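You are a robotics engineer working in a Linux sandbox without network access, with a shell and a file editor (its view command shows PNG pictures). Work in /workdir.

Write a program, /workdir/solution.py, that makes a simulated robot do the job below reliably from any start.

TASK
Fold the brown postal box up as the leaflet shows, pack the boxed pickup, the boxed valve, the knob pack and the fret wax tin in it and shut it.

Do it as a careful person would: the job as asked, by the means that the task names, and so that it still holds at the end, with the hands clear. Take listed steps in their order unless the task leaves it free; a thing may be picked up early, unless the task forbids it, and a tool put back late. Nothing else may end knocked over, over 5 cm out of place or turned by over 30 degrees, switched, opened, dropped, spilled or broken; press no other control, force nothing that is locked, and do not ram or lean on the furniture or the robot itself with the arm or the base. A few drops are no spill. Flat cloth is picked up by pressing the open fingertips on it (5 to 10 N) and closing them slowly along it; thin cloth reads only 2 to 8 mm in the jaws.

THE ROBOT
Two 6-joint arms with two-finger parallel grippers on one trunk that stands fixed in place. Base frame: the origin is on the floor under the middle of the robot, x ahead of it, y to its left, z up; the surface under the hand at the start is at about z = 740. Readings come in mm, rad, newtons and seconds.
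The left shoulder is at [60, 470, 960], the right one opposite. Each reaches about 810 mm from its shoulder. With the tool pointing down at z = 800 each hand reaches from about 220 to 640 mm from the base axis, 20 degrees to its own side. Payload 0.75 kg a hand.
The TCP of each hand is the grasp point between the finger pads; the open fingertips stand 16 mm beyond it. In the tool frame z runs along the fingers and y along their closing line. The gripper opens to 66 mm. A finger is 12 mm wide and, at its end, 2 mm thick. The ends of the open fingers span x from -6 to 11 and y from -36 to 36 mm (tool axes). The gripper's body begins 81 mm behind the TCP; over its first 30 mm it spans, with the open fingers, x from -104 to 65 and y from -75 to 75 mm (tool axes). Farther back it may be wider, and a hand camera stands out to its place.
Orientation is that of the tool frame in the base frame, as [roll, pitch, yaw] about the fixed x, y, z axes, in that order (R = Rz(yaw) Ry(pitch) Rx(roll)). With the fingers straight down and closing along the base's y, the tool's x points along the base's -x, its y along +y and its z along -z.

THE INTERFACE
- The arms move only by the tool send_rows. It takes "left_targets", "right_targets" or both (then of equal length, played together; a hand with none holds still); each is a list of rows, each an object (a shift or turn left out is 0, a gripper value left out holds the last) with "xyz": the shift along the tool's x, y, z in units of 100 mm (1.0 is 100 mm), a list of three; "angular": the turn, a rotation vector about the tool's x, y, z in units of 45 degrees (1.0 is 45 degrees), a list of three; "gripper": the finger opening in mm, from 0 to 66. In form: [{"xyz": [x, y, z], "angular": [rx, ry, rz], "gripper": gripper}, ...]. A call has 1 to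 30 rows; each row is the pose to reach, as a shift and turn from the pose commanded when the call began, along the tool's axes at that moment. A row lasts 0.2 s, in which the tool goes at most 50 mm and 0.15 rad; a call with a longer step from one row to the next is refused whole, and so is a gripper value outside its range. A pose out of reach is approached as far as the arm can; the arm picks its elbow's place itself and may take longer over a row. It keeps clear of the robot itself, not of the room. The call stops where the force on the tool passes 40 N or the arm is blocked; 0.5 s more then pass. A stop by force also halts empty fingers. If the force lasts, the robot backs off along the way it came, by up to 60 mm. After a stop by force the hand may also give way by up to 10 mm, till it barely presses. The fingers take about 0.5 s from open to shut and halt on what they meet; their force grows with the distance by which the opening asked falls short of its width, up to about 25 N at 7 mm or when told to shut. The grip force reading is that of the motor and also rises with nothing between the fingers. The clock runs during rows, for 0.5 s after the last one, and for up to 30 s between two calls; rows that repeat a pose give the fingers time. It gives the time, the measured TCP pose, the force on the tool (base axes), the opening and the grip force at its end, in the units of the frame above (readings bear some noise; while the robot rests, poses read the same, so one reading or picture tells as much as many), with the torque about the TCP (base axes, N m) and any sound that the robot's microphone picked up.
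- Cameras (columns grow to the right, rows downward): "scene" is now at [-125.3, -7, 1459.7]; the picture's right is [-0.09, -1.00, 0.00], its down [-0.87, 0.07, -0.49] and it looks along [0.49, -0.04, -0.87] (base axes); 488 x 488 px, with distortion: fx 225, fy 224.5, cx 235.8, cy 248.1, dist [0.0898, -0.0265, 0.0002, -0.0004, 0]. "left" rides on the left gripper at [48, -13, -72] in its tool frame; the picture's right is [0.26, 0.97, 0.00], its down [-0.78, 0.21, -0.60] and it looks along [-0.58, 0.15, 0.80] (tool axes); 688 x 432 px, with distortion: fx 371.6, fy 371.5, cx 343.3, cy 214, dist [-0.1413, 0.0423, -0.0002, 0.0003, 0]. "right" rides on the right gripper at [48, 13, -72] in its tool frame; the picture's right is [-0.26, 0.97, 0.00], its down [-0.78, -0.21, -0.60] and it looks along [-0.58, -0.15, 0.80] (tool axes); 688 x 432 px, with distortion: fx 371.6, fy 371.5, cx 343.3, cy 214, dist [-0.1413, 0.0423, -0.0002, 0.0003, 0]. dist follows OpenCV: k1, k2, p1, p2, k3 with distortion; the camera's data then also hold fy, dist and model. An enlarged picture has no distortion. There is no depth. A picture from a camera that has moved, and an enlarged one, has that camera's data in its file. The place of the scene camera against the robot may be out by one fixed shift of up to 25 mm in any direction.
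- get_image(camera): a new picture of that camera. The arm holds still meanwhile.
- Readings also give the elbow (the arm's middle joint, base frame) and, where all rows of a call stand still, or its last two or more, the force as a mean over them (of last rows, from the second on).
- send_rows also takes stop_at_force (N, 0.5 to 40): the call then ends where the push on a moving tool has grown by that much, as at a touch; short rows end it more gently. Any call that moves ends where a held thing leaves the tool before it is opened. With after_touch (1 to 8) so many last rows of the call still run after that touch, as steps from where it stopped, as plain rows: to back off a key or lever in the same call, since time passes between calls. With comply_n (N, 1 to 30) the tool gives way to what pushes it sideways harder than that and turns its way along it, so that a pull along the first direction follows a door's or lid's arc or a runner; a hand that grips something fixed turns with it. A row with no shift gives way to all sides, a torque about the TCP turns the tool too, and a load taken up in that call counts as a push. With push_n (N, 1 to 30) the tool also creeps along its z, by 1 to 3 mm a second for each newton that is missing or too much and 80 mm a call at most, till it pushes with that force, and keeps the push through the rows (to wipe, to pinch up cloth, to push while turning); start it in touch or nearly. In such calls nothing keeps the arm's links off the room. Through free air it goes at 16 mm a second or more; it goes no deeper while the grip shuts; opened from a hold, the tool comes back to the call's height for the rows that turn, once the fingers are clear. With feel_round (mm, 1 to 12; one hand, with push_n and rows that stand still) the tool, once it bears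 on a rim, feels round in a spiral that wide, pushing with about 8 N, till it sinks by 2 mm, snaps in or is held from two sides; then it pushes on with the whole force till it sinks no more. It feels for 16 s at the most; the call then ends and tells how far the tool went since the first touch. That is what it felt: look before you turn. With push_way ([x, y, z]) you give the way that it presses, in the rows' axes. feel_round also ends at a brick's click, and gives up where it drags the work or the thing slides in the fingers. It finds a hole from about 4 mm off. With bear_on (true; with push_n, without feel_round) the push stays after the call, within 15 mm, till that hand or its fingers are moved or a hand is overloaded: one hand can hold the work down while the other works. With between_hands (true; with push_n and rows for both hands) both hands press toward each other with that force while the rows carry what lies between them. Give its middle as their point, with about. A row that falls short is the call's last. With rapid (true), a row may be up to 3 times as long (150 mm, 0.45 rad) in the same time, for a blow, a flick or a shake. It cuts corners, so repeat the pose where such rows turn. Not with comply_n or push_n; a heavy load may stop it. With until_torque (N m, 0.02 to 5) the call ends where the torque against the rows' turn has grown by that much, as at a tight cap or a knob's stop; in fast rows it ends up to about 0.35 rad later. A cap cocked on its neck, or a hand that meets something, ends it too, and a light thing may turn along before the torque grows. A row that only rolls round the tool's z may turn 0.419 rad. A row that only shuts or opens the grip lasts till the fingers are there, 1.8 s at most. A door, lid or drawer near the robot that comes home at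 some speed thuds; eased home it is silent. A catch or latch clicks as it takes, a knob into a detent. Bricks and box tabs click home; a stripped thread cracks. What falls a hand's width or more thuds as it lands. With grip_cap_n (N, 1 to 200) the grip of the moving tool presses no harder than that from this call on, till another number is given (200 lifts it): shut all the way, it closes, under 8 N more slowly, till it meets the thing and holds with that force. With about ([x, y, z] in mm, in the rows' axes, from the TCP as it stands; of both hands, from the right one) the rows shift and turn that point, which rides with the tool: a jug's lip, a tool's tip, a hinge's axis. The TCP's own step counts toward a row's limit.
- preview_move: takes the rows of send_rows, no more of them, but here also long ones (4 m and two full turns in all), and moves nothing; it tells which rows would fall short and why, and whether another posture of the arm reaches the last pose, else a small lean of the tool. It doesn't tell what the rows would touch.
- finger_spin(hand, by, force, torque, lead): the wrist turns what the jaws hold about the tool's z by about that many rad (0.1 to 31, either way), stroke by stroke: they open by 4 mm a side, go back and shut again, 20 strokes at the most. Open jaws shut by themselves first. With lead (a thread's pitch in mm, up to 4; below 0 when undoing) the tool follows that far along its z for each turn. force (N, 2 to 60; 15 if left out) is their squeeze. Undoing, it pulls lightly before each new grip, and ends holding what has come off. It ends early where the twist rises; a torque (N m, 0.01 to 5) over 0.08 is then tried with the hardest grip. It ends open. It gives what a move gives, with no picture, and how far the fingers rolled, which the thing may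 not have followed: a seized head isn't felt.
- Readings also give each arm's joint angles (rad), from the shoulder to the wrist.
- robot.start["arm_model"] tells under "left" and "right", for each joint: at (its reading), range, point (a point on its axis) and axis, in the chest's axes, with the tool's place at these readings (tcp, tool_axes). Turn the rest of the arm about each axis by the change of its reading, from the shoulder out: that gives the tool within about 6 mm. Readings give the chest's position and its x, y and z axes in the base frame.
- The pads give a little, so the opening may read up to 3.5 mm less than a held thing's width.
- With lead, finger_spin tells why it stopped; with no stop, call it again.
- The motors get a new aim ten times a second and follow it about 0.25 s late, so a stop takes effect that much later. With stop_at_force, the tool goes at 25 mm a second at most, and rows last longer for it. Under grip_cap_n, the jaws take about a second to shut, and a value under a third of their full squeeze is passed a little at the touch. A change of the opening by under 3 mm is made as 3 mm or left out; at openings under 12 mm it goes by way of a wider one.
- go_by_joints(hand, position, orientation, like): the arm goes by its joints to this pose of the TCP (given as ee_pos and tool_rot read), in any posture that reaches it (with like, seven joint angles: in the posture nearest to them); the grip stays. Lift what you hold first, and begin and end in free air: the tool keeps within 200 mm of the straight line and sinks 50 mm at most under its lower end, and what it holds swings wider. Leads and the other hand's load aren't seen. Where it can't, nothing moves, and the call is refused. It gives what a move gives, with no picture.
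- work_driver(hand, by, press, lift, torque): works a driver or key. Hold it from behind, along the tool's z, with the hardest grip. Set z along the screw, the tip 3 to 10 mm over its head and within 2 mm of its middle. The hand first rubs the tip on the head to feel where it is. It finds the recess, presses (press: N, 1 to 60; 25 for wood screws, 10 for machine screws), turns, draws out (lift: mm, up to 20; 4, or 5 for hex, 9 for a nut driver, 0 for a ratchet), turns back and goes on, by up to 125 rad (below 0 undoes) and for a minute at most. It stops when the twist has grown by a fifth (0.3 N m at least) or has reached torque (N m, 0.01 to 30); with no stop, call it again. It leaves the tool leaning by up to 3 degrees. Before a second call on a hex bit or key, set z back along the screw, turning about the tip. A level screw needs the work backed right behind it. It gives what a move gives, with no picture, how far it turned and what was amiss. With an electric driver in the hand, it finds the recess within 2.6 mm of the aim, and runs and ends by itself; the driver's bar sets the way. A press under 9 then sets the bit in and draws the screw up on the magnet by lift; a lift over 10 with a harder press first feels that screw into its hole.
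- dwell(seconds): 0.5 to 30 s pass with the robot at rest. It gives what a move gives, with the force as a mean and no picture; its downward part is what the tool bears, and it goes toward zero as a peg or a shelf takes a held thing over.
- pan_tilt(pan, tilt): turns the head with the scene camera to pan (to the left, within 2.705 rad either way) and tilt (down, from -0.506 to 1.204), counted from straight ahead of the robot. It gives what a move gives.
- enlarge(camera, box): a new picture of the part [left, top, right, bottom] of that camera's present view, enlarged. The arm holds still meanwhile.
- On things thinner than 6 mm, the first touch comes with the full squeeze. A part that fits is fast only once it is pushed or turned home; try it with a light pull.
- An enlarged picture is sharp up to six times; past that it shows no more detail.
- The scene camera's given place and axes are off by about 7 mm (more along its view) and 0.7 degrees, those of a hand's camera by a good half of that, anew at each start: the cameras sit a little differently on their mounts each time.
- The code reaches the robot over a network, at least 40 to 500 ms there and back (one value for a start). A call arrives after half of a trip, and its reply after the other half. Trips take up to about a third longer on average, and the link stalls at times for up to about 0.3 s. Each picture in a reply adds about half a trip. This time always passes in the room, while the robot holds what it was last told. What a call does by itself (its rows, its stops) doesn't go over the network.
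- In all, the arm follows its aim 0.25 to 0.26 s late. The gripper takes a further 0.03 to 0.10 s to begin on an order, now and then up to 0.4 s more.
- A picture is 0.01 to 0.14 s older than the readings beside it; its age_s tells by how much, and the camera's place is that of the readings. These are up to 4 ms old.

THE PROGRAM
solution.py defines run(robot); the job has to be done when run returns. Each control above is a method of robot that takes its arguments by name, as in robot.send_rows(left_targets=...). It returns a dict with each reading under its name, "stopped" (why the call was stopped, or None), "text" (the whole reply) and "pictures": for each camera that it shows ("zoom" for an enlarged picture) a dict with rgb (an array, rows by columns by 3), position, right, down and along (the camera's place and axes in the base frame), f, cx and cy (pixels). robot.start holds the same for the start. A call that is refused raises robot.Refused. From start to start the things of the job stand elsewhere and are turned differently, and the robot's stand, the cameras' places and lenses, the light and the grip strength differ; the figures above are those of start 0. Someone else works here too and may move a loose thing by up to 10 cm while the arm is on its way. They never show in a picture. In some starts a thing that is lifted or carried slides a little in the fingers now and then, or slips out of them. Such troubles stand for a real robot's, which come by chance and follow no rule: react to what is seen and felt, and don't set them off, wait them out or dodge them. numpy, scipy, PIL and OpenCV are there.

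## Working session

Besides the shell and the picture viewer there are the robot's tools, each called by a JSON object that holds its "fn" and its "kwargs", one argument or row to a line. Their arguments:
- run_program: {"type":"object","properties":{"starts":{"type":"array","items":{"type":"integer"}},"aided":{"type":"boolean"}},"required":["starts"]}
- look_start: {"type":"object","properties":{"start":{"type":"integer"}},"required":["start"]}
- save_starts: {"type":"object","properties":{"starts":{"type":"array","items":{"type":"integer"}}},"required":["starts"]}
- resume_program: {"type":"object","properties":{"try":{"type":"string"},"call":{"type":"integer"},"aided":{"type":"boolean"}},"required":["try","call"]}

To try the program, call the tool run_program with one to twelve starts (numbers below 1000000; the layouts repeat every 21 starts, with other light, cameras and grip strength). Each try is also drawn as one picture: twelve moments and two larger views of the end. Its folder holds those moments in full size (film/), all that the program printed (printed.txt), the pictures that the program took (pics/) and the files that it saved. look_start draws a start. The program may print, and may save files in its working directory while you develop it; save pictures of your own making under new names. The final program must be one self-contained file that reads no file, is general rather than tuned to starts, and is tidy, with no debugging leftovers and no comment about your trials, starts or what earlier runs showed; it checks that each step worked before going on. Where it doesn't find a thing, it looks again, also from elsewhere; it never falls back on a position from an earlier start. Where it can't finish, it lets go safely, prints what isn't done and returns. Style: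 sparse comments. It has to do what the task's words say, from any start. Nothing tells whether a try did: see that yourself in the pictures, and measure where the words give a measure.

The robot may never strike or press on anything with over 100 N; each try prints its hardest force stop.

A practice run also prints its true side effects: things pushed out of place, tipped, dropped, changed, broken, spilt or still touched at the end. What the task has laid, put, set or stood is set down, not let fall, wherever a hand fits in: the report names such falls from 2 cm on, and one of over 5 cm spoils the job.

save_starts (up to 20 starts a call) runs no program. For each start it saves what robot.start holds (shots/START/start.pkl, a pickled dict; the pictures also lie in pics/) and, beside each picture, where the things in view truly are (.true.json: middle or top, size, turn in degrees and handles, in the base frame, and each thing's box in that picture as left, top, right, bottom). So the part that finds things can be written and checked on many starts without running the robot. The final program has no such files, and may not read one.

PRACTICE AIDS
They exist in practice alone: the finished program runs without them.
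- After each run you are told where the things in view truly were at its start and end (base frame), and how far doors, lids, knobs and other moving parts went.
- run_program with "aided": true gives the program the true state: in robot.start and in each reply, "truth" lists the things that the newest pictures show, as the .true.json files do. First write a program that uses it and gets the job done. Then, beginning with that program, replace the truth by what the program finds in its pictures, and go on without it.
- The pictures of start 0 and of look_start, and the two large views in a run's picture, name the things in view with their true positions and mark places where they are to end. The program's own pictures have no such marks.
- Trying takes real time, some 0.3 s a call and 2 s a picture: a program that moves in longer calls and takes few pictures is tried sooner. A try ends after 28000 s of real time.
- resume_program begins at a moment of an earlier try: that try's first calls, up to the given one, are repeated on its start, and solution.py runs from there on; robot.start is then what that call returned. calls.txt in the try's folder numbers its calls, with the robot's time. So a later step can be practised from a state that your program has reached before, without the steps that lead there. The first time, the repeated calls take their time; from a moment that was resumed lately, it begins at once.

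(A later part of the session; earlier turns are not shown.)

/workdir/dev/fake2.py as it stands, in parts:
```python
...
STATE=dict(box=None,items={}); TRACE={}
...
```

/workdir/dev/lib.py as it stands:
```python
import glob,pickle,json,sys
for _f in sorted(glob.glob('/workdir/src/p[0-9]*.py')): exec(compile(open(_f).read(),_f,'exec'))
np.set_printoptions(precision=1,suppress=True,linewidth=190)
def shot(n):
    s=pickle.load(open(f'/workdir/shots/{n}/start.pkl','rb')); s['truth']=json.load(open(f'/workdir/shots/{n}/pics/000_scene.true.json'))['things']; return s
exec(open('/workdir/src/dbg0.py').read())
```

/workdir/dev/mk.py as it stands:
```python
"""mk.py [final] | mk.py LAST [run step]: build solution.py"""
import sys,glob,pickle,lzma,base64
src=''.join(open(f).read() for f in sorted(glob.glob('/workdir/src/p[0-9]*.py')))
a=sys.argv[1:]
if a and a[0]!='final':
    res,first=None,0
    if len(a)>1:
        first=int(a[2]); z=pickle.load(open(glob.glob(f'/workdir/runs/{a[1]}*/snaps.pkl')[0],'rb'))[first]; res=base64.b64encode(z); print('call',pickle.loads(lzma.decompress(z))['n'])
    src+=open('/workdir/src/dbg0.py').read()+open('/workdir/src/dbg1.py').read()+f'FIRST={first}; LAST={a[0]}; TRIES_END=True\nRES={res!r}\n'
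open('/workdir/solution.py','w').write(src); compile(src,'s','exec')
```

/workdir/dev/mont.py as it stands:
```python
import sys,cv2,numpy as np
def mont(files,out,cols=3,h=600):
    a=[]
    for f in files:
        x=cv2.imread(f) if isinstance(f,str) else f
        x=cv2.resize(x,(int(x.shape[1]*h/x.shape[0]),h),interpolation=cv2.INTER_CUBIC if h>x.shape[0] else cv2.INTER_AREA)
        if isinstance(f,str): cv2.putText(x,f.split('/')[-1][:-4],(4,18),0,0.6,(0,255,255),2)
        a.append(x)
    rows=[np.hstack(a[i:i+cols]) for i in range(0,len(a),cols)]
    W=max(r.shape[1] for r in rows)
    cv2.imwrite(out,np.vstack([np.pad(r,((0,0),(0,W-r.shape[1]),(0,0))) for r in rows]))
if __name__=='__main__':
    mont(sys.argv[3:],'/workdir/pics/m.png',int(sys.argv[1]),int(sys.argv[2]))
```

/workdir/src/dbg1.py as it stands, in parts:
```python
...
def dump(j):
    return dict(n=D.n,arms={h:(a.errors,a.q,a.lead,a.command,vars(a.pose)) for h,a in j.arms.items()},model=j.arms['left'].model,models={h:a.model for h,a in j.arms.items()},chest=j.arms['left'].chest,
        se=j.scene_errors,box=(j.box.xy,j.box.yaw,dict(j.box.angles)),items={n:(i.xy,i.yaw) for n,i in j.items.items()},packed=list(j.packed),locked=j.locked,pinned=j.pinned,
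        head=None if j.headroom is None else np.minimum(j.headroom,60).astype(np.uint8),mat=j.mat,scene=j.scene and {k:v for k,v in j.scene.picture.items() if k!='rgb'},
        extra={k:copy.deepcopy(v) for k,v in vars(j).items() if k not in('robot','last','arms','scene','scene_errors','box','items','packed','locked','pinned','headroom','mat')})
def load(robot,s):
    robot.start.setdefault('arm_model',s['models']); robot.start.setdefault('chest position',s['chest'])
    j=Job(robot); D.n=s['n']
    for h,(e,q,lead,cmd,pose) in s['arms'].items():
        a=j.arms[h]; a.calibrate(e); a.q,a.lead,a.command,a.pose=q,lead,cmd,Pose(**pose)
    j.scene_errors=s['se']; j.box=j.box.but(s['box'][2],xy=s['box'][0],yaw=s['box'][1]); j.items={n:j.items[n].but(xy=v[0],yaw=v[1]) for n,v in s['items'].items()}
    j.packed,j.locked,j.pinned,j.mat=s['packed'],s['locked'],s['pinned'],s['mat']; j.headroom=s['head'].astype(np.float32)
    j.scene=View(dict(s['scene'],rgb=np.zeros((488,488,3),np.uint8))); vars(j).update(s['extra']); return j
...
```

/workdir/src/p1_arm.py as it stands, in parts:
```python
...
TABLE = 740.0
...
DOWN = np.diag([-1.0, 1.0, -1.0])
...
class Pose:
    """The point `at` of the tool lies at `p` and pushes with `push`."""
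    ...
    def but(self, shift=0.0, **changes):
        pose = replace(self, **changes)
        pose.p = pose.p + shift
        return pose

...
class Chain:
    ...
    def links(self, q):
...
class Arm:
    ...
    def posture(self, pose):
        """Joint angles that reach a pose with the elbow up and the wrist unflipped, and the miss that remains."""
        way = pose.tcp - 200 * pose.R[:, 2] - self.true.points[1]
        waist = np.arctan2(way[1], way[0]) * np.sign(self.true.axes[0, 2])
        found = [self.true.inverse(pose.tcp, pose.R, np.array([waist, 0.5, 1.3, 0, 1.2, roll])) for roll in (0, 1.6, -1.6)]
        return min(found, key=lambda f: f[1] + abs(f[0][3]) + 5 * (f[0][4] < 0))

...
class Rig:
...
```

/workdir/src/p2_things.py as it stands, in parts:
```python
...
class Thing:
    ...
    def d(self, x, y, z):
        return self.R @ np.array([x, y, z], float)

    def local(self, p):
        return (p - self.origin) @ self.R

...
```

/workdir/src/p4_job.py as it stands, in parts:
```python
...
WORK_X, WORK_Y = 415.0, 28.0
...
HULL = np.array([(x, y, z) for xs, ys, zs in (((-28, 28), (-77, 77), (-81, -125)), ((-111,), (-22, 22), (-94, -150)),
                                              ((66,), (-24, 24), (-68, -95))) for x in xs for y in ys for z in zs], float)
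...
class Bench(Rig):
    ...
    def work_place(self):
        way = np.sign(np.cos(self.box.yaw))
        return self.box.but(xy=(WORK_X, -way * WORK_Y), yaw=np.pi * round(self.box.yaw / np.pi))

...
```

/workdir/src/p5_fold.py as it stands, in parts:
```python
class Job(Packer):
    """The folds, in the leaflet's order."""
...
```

{"fn": "resume_program", "kwargs": {
  "try": "041_start0",
  "call": 349,
  "aided": true
}}

```text
start 0: the program ran to its end; ended at 1331 s after 193 calls; force stops 0; side effects: none; picture: runs/042_start0/film.png
truly, at the start (base frame, mm): brown postal box middle [436.0, -85.0, 741.0], turned 2.0 degrees; boxed pickup middle [492.0, -532.0, 752.0], turned 61.0 degrees; brown postal box inside top [436.0, -83.0, 743.0], turned 2.0 degrees; boxed valve middle [292.0, -380.0, 753.0], turned 47.0 degrees; knob pack middle [282.0, 264.0, 751.0], turned 91.0 degrees; fret wax tin middle [428.0, 317.0, 750.0], turned -113.0 degrees; brown postal box left lid wing middle [316.0, 125.0, 741.0], turned to 0.0 degrees (shut 90.0, open 0.0); brown postal box left back ear middle [309.0, 18.0, 741.0], turned to 0.0 degrees (shut 90.0, open 0.0); brown postal box lid middle [428.0, 126.0, 741.0], turned to 0.0 degrees (shut 90.0, open 0.0); brown postal box back wall middle [432.0, 23.0, 741.0], turned to -0.0 degrees (shut 90.0, open 0.0); brown postal box inner wall middle [443.0, -252.0, 741.0], turned to -0.0 degrees (shut 90.0, open 0.0); brown postal box wall top middle [442.0, -223.0, 741.0], turned to -0.0 degrees (shut 90.0, open 0.0); brown postal box lid flap middle [424.0, 225.0, 741.0], turned to 0.0 degrees (shut 90.0, open 0.0); brown postal box left side middle [313.0, -90.0, 741.0], turned to 0.0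 degrees (shut 90.0, open 0.0); brown postal box front wall middle [440.0, -193.0, 741.0], turned to -0.0 degrees (shut 90.0, open 0.0); brown postal box right lid wing middle [540.0, 134.0, 741.0], turned to 0.0 degrees (shut 90.0, open 0.0)
truly, at the end (base frame, mm): brown postal box middle [442.0, -32.0, 741.0], turned 3.0 degrees; fret wax tin middle [378.0, -49.0, 753.0], turned 164.0 degrees; brown postal box wall top middle [446.0, -110.0, 795.0], turned to 78.3 degrees (shut 90.0, open 0.0); brown postal box left front ear middle [379.0, -114.0, 768.0], turned to 89.6 degrees (shut 90.0, open 0.0); brown postal box front wall middle [446.0, -114.0, 768.0], turned to 89.6 degrees (shut 90.0, open 0.0); brown postal box inner wall middle [446.0, -106.0, 770.0], turned to 100.8 degrees (shut 90.0, open 0.0); brown postal box lid flap middle [446.0, -102.0, 767.0], turned to 85.4 degrees (shut 90.0, open 0.0); brown postal box lid middle [442.0, -25.0, 792.0], turned to 94.4 degrees (shut 90.0, open 0.0); brown postal box left side middle [345.0, -37.0, 768.0], turned to 89.7 degrees (shut 90.0, open 0.0); brown postal box left lid wing middle [349.0, -32.0, 771.0], turned to 88.1 degrees (shut 90.0, open 0.0); brown postal box right lid wing middle [534.0, -22.0, 771.0], turned to 88.1 degrees (shut 90.0, open 0.0); brown postal box right side middle [538.0, -27.0, 768.0], turned to 89.7 degrees (shut 90.0, open 0.0); brown postal box back wall middle [438.0, 51.0, 768.0], turned to 87.7 degrees (shut 90.0, open 0.0); brown postal box left back ear middle [371.0, 43.0, 768.0], turned to 89.5 degrees (shut 90.0, open 0.0); leaflet middle [746.0, -138.0, 873.0], turned -74.0 degrees
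truly, parts that move: brown postal box left lid wing turns from 90 (shut) to 0 (open) degrees: 0 at the start, 0 to 143.5 on the way, 88.1 at the end; brown postal box left back ear turns from 90 (shut) to 0 (open) degrees: 0 at the start, 0 to 89.8 on the way, 89.5 at the end; brown postal box lid turns from 90 (shut) to 0 (open) degrees: 0 at the start, -0.2 to 94.7 on the way, 94.4 at the end; brown postal box back wall turns from 90 (shut) to 0 (open) degrees: -0 at the start, -1.9 to 90.5 on the way, 87.7 at the end; brown postal box inner wall turns from 90 (shut) to 0 (open) degrees: -0 at the start, -0 to 131 on the way, 100.8 at the end; brown postal box wall top turns from 90 (shut) to 0 (open) degrees: -0 at the start, -0 to 80.2 on the way, 78.3 at the end; brown postal box lid flap turns from 90 (shut) to 0 (open) degrees: 0 at the start, -23.7 to 131.4 on the way, 85.4 at the end; brown postal box left side turns from 90 (shut) to 0 (open) degrees: 0 at the start, 0 to 89.7 on the way, 89.7 at the end
shut the lid: the lid has come up again
shut the lid: the card is not between the fingers
shut the lid: the card is not between the fingers
shut the lid: the card is not between the fingers
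GAVE UP at 18 shut the lid
```

```bash
cd /workdir/runs/042_start0; grep -v '  m ' log.txt | cut -c1-200 | head -42; sed -n '/STEP 18/,/FAILED/p' log.txt | grep '  m ' | tail -22 | cut -c1-170; ls pics/*.png | tail -22 | tr '\n' ' ' | sed 's/pics.//g'
```

```text
349 ==== STEP 14 pack the boxed pickup t=915 cpu=1
354 FIND find_anywhere:861<pack:1006 boxed pickup [ 484.5 -536.8] 61 true [ 492. -532.  752.] 61
355 SEE pack:1012<logged:1461 [431.7 -38. ] 0.8 err[-5.5 -4.5] -0.4 flap=78 back=1 lid=2 w+=86 w-=85 
358 FIND aim_at:908<carry:924 boxed pickup [ 483.5 -537. ] 60 true [ 492. -532.  752.] 61
366 SEE carry:942<pack:1019 [431.6 -37.9] 0.8 err[-5.8 -4.3] -0.2 flap=78 back=1 lid=2 w+=86 w-=83 
373 FIND find_anywhere:861<pack:1006 boxed pickup [482.8 -27.8] 90 true [483. -24. 755.] 91
374 SEE pack:1012<logged:1461 [433.5 -36.6] 1.1 err[-5.5 -4.2] -0.2 flap=78 back=2 lid=2 w+=86 w-=82(86) 
374 ==== STEP 15 pack the boxed valve t=970 cpu=3
375 FIND find_anywhere:861<pack:1006 boxed valve [ 285.1 -382.7] 46 true [ 292. -380.  753.] 47
376 SEE pack:1012<logged:1461 [433.5 -36.5] 1.1 err[-5.5 -4.1] -0.3 flap=78 back=1 lid=2 w+=86 w-=80(86) 
379 FIND aim_at:908<carry:924 boxed valve [ 284.3 -383.4] 46 true [ 292. -380.  753.] 47
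387 SEE carry:942<pack:1019 [433.5 -36.5] 1.1 err[-5.3 -4.2] -0.2 flap=78 back=1 lid=2 w+=86 w-=79 
394 FIND find_anywhere:861<pack:1006 boxed valve [440.1 -15.8] 91 true [441. -13. 756.] 91
395 SEE pack:1012<logged:1461 [439.3 -36.3] 1.9 err[-5.3 -4.5] -0.4 flap=78 back=1 lid=2 w+=86 w-=78(86) 
395 ==== STEP 16 pack the knob pack t=1012 cpu=4
396 FIND find_anywhere:861<pack:1006 knob pack [365.9 440.7] 120 true [368. 445. 751.] 120
397 SEE pack:1012<logged:1461 [439.4 -36.4] 1.9 err[-5.2 -4.6] -0.4 flap=78 back=1 lid=3 w+=86 w-=77(86) 
400 FIND aim_at:908<carry:924 knob pack [365.9 440.7] 120 true [368. 445. 751.] 120
408 SEE carry:942<pack:1019 [439.4 -36.4] 1.9 err[-5.3 -4.6] -0.4 flap=78 back=1 lid=2 w+=86 w-=76(86) 
416 FIND find_anywhere:861<pack:1006 knob pack [404.9  -4.4] 91 true [398.   0. 754.] 92
417 SEE pack:1012<logged:1461 [439.6 -36.5] 1.9 err[-5.5 -4.6] -0.3 flap=78 back=1 lid=2 w+=86 w-=75(86) 
417 ==== STEP 17 pack the fret wax tin t=1058 cpu=6
418 FIND find_anywhere:861<pack:1006 fret wax tin [515.9 369.7] 150 true [518. 374. 750.] 76
419 SEE pack:1012<logged:1461 [439.6 -36.5] 1.9 err[-5.5 -4.6] -0.3 flap=78 back=1 lid=2 w+=86 w-=74(86) 
422 FIND aim_at:908<carry:924 fret wax tin [516.1 369.3] 160 true [518. 374. 750.] 76
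425 FIND find_anywhere:861<pack:1006 fret wax tin [516.  369.7] 160 true [518. 374. 750.] 76
426 SEE pack:1012<logged:1461 [439.6 -36.5] 2.0 err[-5.5 -4.6] -0.3 flap=78 back=1 lid=2 w+=86 w-=74(86) 
429 FIND aim_at:908<carry:924 fret wax tin [516.1 369.8] 155 true [518. 374. 750.] 76
436 SEE carry:942<pack:1019 [439.5 -36.4] 2.0 err[-5.4 -4.5] -0.3 flap=78 back=1 lid=2 w+=86 w-=73(86) 
443 FIND find_anywhere:861<pack:1006 fret wax tin [399.1 -65.8] 112 true [398. -61. 753.] 162
444 SEE pack:1012<logged:1461 [437.9 -37.3] 1.6 err[-5.1 -4.6] -0.5 flap=78 back=1 lid=2 w+=86 w-=72(86) 
444 ==== STEP 18 shut the lid t=1108 cpu=10
447 SEE square_up:788<pin:769 [437.9 -37.3] 1.6 err[-5.1 -4.6] -0.5 flap=78 back=2 lid=2 w+=86 w-=72(86) 
453 SEE clear_way:987<square_up:792 [437.9 -37.3] 1.6 err[-5.2 -4.6] -0.4 flap=78 back=1 lid=2 w+=86 w-=71(86) 
456 SEE drag:803<square_up:793 [438.  -36.9] 1.7 err[-5.1 -4.3] -0.4 flap=78 back=2 lid=2 w+=86 w-=71(86) 
462 SEE square_up:788<pin:769 [436.7 -36.3] 1.9 err[-5.1 -4.7] -0.4 flap=77 back=0 lid=1 w+=86 w-=72(86) 
465 SEE pin:773<shut:1309 [436.7 -36.4] 1.9 err[-5.3 -4.8] -0.5 flap=77 back=-0 lid=1 w+=87 w-=72(86) 
467 SEE pin:776<shut:1309 [436.7 -35.7] 1.9 err[-5.3 -4.1] -0.5 flap=78 back=-0 lid=1 w+=86 w-=71(86) 
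495 SEE shut:1349<logged:1461 [436.9 -34.3] 1.4 err[63.1 67.8] 80.0 flap=88(85) back=88 lid=23 w+=88 w-=88 
495 FAILED the lid has come up again | shut:1350
498 SEE square_up:788<pin:769 [436.9 -34.3] 1.4 err[-5.4 -4.5] -0.4 flap=88(85) back=87 lid=21(95) w+=88 w-=88 
501 SEE pin:773<shut:1309 [436.9 -34.5] 1.4 err[-5.4 -4.7] -0.5 flap=88(85) back=87 lid=19(95) w+=88 w-=88 
468   m reach:696<shut:1323 l [ -0. 302. 100.] e[ 0.4 -0.7  1.1] g39.8/40 F[-7.  3.  0.]
469   m reach:697<shut:1323 l [ -0. 302.  70.] e[ 0.3 -0.3  1.2] g39.8/40 F[ 2. -1.  4.]
470   m shut:1324<logged:1461 l [ -0. 295.  37.] e[-0.7  0.3  0.6] g39.8/40 F[-7.  3.  3.]
471   m shut:1325<logged:1461 l [ -0. 295.  37.] e[-1.1 -0.7 -0.9] g2.0/0 F[-4.  2.  4.]
472   m shut:1327<logged:1461 l [ -0. 198. 183.] e[-0.2 -0.  -2.5] g2.0/0 F[-9. 11. -3.]
473   m shut:1329<logged:1461 l [  0. 269. 145.] e[-0.   0.3 -0.6] g30.0/30 F[ 1.  0. -5.]
474   m shut:1331<logged:1461 l [  8. 330.   6.] e[1.6 0.2 0.9] g65.9/66 F[-4.  1.  4.]
475   m shut:1332<logged:1461 l [  8. 270.   6.] e[ 0.5 -0.5  0.6] g65.9/66 F[-5.  3.  3.]
477   m shut:1334<logged:1461 l [  8. -34. 131.] e[ 1.9  1.4 -1.8] g65.9/66 F[-8. 12.  1.]
478   m shut:1336<logged:1461 r [ -45. -105.   78.] e[-1.4  0.8 -0.1] g0.0/0 F[ 5.  3. -5.]
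479   m shut:1339<logged:1461 r [-45. -92.  88.] e[0.3 1.1 0.2] g0.0/0 F[ 1.  0. -4.] l [  8. -46. 110.] e[ 0.8  1.1 -2.9] g65.9/66 F[-10.  12.   1.]
480   m shut:1339<logged:1461 r [-45. -78.  86.] e[0.2 0.2 0.3] g0.0/0 F[-5. -4.  3.] l [  8. -47. 107.] e[ 0.7  0.3 -2.3] g65.9/66 F[-9. 12.  3.]
481   m shut:1339<logged:1461 r [-45. -66.  83.] e[ 1.1 -0.   0.3] g0.0/0 F[-5. -5.  3.] l [  8. -48. 105.] e[ 1.8  0.6 -1.7] g65.9/66 F[-9. 12.  1.]
482   m shut:1339<logged:1461 r [-45. -66.  74.] e[ 2.2  0.6 -0.4] g0.0/0 F[-3. -4.  4.] l [  8. -51.  94.] e[ 1.7 -0.9 -0.3] g65.9/66 F[-10.  12.   2.]
483   m shut:1339<logged:1461 r [-45. -68.  65.] e[1.1 0.8 0.3] g0.0/0 F[-3. -0.  4.] l [  8. -54.  82.] e[ 0.8  0.8 -0.9] g65.9/66 F[-10.  12.   3.]
484   m shut:1340<logged:1461 r [ -45. -130.   80.] e[-1.1  0.7  0.8] g0.0/0 F[ 3.  2. -5.]
485   m shut:1341<logged:1461 l [  8. -57.  66.] e[ 0.9 -0.1 -0.9] g65.9/66 F[-4.  6.  3.]
486   m shut:1344<logged:1461 l [  8. -57.  53.] e[-1.2  0.1 -2.6] g65.5/66 F[-3.  7.  7.]
487   m shut:1344<logged:1461 l [  8. -57.  53.] e[-1.7  0.3 -3.6] g64.7/66 F[ 1.  2. 11.]
489   m shut:1346<logged:1461 l [  8. -43. 114.] e[ 0.2  1.1 -6.9] g65.9/66 F[ 11. -13.  -4.]
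490   m swing:700<aside:709 l [  8. -43. 120.] e[ 0.3  1.7 -5.6] g65.9/66 F[ 1. -2. -5.]
492   m swing:700<aside:709 r [ -45. -130.  120.] e[ 0.1  0.2 -0.6] g0.0/0 F[ 0. -0. -6.]
486_left.png 493_zoom.png 500_zoom.png 501_zoom.png 504_zoom.png 509_zoom.png 510_zoom.png 513_zoom.png 520_zoom.png 523_zoom.png 525_zoom.png 554_zoom.png 557_zoom.png 560_zoom.png 562_zoom.png 574_zoom.png 577_zoom.png 579_zoom.png 590_zoom.png 593_zoom.png 595_zoom.png 603_zoom.png 
```

```bash
cd /workdir/runs/042_start0/pics; python3 ../../../dev/mont.py 2 560 510_zoom.png 554_zoom.png
```

```text
(no output)
```

View /workdir/pics/m.png

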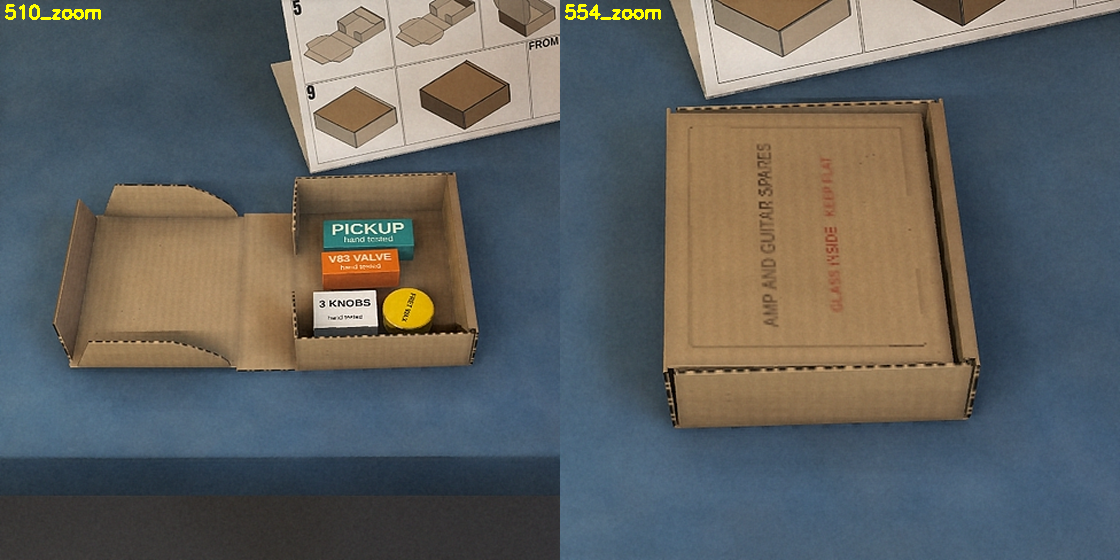

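```bash
cd /workdir/dev; python3 mk.py final; cat >> stubs.py <<'E'
if 'AT' in os.environ:
    def _sq(s): 
        g=s.work_place(); d=np.array(eval(os.environ['AT']),float); w=np.sign(np.cos(g.yaw)); s.box=s.box.but(xy=g.xy+d[:2]*[1,w],yaw=g.yaw+np.radians(d[2])*w)
    Job.square_up=_sq
E
for at in 30,0,0 -10,0,0 10,25,0 10,-30,0 15,0,7 15,0,-7; do echo "== $at"; AT=$at ONLY="[0,1]+list(range(4,19))" python3 fake2.py 9 | grep -o -e '^[a-z].*' -e '^ *[a-z_]*:[0-9]* \(< [a-z_]*:[0-9]* \)*|.*\(REACH\|SING\|ROLL\|PLATE\|leaflet\).*' | sed 's/ [lr].fing-[^ ]*//g; s/HANDS [^ ]*//g' | grep -v -e '^carry.*True' -e '^calls' -e '^The box' | cut -c1-130 | uniq | head -8; done
```

```text
== 30,0,0
   reach:696 < inspect:759 < fold_ear:1116 | l.REACH 1.11,0.22 l.JUMP 0.64
   reach:697 < inspect:759 < fold_ear:1116 | l.REACH 1.11,0.22
   reach:696 < fold_ear:1105 | l.REACH 1.11,0.22 l.JUMP 0.40
   fold_ear:1112 | l.REACH 1.21,0.62
   fold_ear:1115 | l.REACH 1.21,0.62
   reach:696 < inspect:759 < fold_ear:1116 | l.REACH 1.11,0.22 l.JUMP 0.37
   reach:697 < inspect:759 < fold_ear:1116 | l.REACH 1.11,0.22
   reach:696 < nudge_sides:1128 | l.REACH 1.11,0.22
== -10,0,0
== 10,25,0
roll the front wall over: the right hand cannot reach [425. -75. 833.]
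roll the front wall over: the right hand cannot reach [ 425. -110.  801.]
== 10,-30,0
fold an ear in: the left hand cannot reach [425.  -3. 910.]
== 15,0,7
   reach:697 < fold_ear:1111 | r.rail-leaflet:11
   crease_inner_wall:1166 < fold_front:1226 | r.REACH 1.16,0.75
   crease_inner_wall:1169 < fold_front:1226 | r.REACH 1.16,0.75
   reach:697 < roll_front:1191 < fold_front:1228 | r.d405-leaflet:11
   roll_front:1192 < fold_front:1228 | r.d405-leaflet:13
   seat_front:1205 < fold_front:1229 | r.REACH 1.16,0.58
   seat_front:1217 < fold_front:1229 | r.REACH 1.16,0.58
   reach:696 < inspect:759 < see_front:1134 | r.REACH 1.16,0.44
== 15,0,-7
   reach:696 < inspect:759 < fold_ear:1116 | l.REACH 1.00,0.45 l.JUMP 0.45
   reach:697 < inspect:759 < fold_ear:1116 | l.REACH 1.00,0.45
   reach:696 < fold_ear:1105 | l.REACH 1.00,0.45
   reach:697 < fold_ear:1111 | l.rail-leaflet:11
fold an ear in: the left hand cannot reach [503.  13. 762.]
   withdraw:731 | l.rail-leaflet:11
   reach:696 < inspect:759 < fold_ear:1094 | l.REACH 1.00,0.45
   reach:697 < inspect:759 < fold_ear:1094 | l.REACH 1.00,0.45
```

```bash
cd /workdir/dev; cat >> stubs.py <<'E'
if 'REC' in os.environ:
    REC={}; _m2=Rig.move; _att=Job.attempt
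    def _a2(s,name,step): STATE['step']=STATE.get('step',-1)+1; return _att(s,name,step)
    def _m3(s,ways,**k):
        f=sys._getframe(1)
        while f.f_code.co_name in('reach','swing','transit'): f=f.f_back
        tag=f'{f.f_code.co_name}:{f.f_lineno}'
        for h,w in ways.items():
            for P in (w if isinstance(w,list) else [w]):
                l=s.box.local(P.tcp)
                if abs(l[1])<345 and f.f_code.co_name not in('aside','park','aim_at','drag') and not (f.f_code.co_name=='carry' and abs(l[1])>100): REC.setdefault(STATE['step'],[]).append((tag,h,l,s.box.R.T@P.R))
        _m2(s,ways,**k); pickle.dump(REC,open('/tmp/rec.pkl','wb'))
    Rig.move=_m3; Job.attempt=_a2
E
REC=1 AT=0,0,0 python3 fake2.py 9 >/dev/null; cat > t6.py <<'E'
exec(open('lib.py').read())
class F:
    def __init__(s,n): s.start=shot(n)
j=Job(F(9)); REC=pickle.load(open('/tmp/rec.pkl','rb')); a=j.arms['left']; sh=a.true.points[1]
# wrist reach limit by height
Z=np.arange(780,1200,20); LIM=[]
for z in Z:
    r=520
    while True:
        q,m=a.posture(Pose(sh*[1,1,0]+[r,0,z-200],DOWN,0))
        if m>1 or q[1]>1.2 or q[2]<0.3: break
        r+=2
    LIM.append(r)
print(dict(zip(Z[::2],LIM[::2])))
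w0=a.true.links(a.posture(Pose((400,470,800),DOWN,0))[0])[2][4]; print(w0)
for k,L in REC.items():
    if k<2: continue
    out={}
    for tag,h,l,R in L:
        w=l-200*R[:,2]; s=j.arms[h].true.points[1]; W=w+[WORK_X,-WORK_Y,TABLE]; d=W[:2]-s[:2]; m=np.interp(W[2],Z,LIM)-np.linalg.norm(d)
        if m<out.get(h[0],(1e9,))[0]: out[h[0]]=(m,tag,w.round())
        hull=l+HULL@R.T+[WORK_X,-WORK_Y,TABLE]; c=np.maximum(hull[:,0]-182,hull[:,2]-833).min()
        if c<out.get('P',(1e9,))[0]: out['P']=(c,tag)
        out.setdefault('all'+h[0],{}); out['all'+h[0]][tag]=min(out['all'+h[0]].get(tag,1e9),m)
    print(k,'plate %.0f'%out['P'][0],*[h+' '+' '.join(f'{t}={m:.0f}' for t,m in sorted(out['all'+h].items(),key=lambda x:x[1])[:4] if m<45) for h in 'lr' if h in out],sep=' | ')
E
python3 t6.py
```

```text
{np.int64(780): 520, np.int64(820): 532, np.int64(860): 560, np.int64(900): 580, np.int64(940): 592, np.int64(980): 600, np.int64(1020): 602, np.int64(1060): 598, np.int64(1100): 590, np.int64(1140): 578, np.int64(1180): 564}
[400.1 470.  999.7]
2 | plate 97 | l  | r scoop:1039=14 scoop:1045=15 scoop:1035=17 scoop:1042=20
3 | plate 14 | l  | r 
4 | plate 158 | l  | r 
5 | plate 36 | r 
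6 | plate 36 | l inspect:759=19 | r 
7 | plate 158 | l fold_ear:1105=19 inspect:759=19 fold_ear:1112=24 fold_ear:1115=24
8 | plate 61 | l nudge_sides:1128=19 nudge_sides:1130=43
9 | plate 122 | l  | r crease_inner_wall:1166=11 crease_inner_wall:1159=19 inspect:759=33 seat_front:1205=34
10 | plate 162 | l raise_back:1253=27 | r 
11 | plate 167 | l fold_wing:1278=24 fold_wing:1274=33 fold_wing:1275=33 fold_wing:1273=37
12 | plate 62 | l 
13 | plate 154 | l 
14 | plate 204 | r 
15 | plate 160 | r 
16 | plate 112 | l 
17 | plate 113 | l 
18 | plate 114 | l shut:1344=25 shut:1341=26 shut:1346=27 shut:1339=36 | r 
```

```bash
cd /workdir/runs/040_start0/pics; python3 ../../../dev/mont.py 2 380 274_left.png $(ls *_right.png | tail -1) ../../041_start0/pics/400_left.png ../../041_start0/pics/410_right.png
```

```text
(no output)
```

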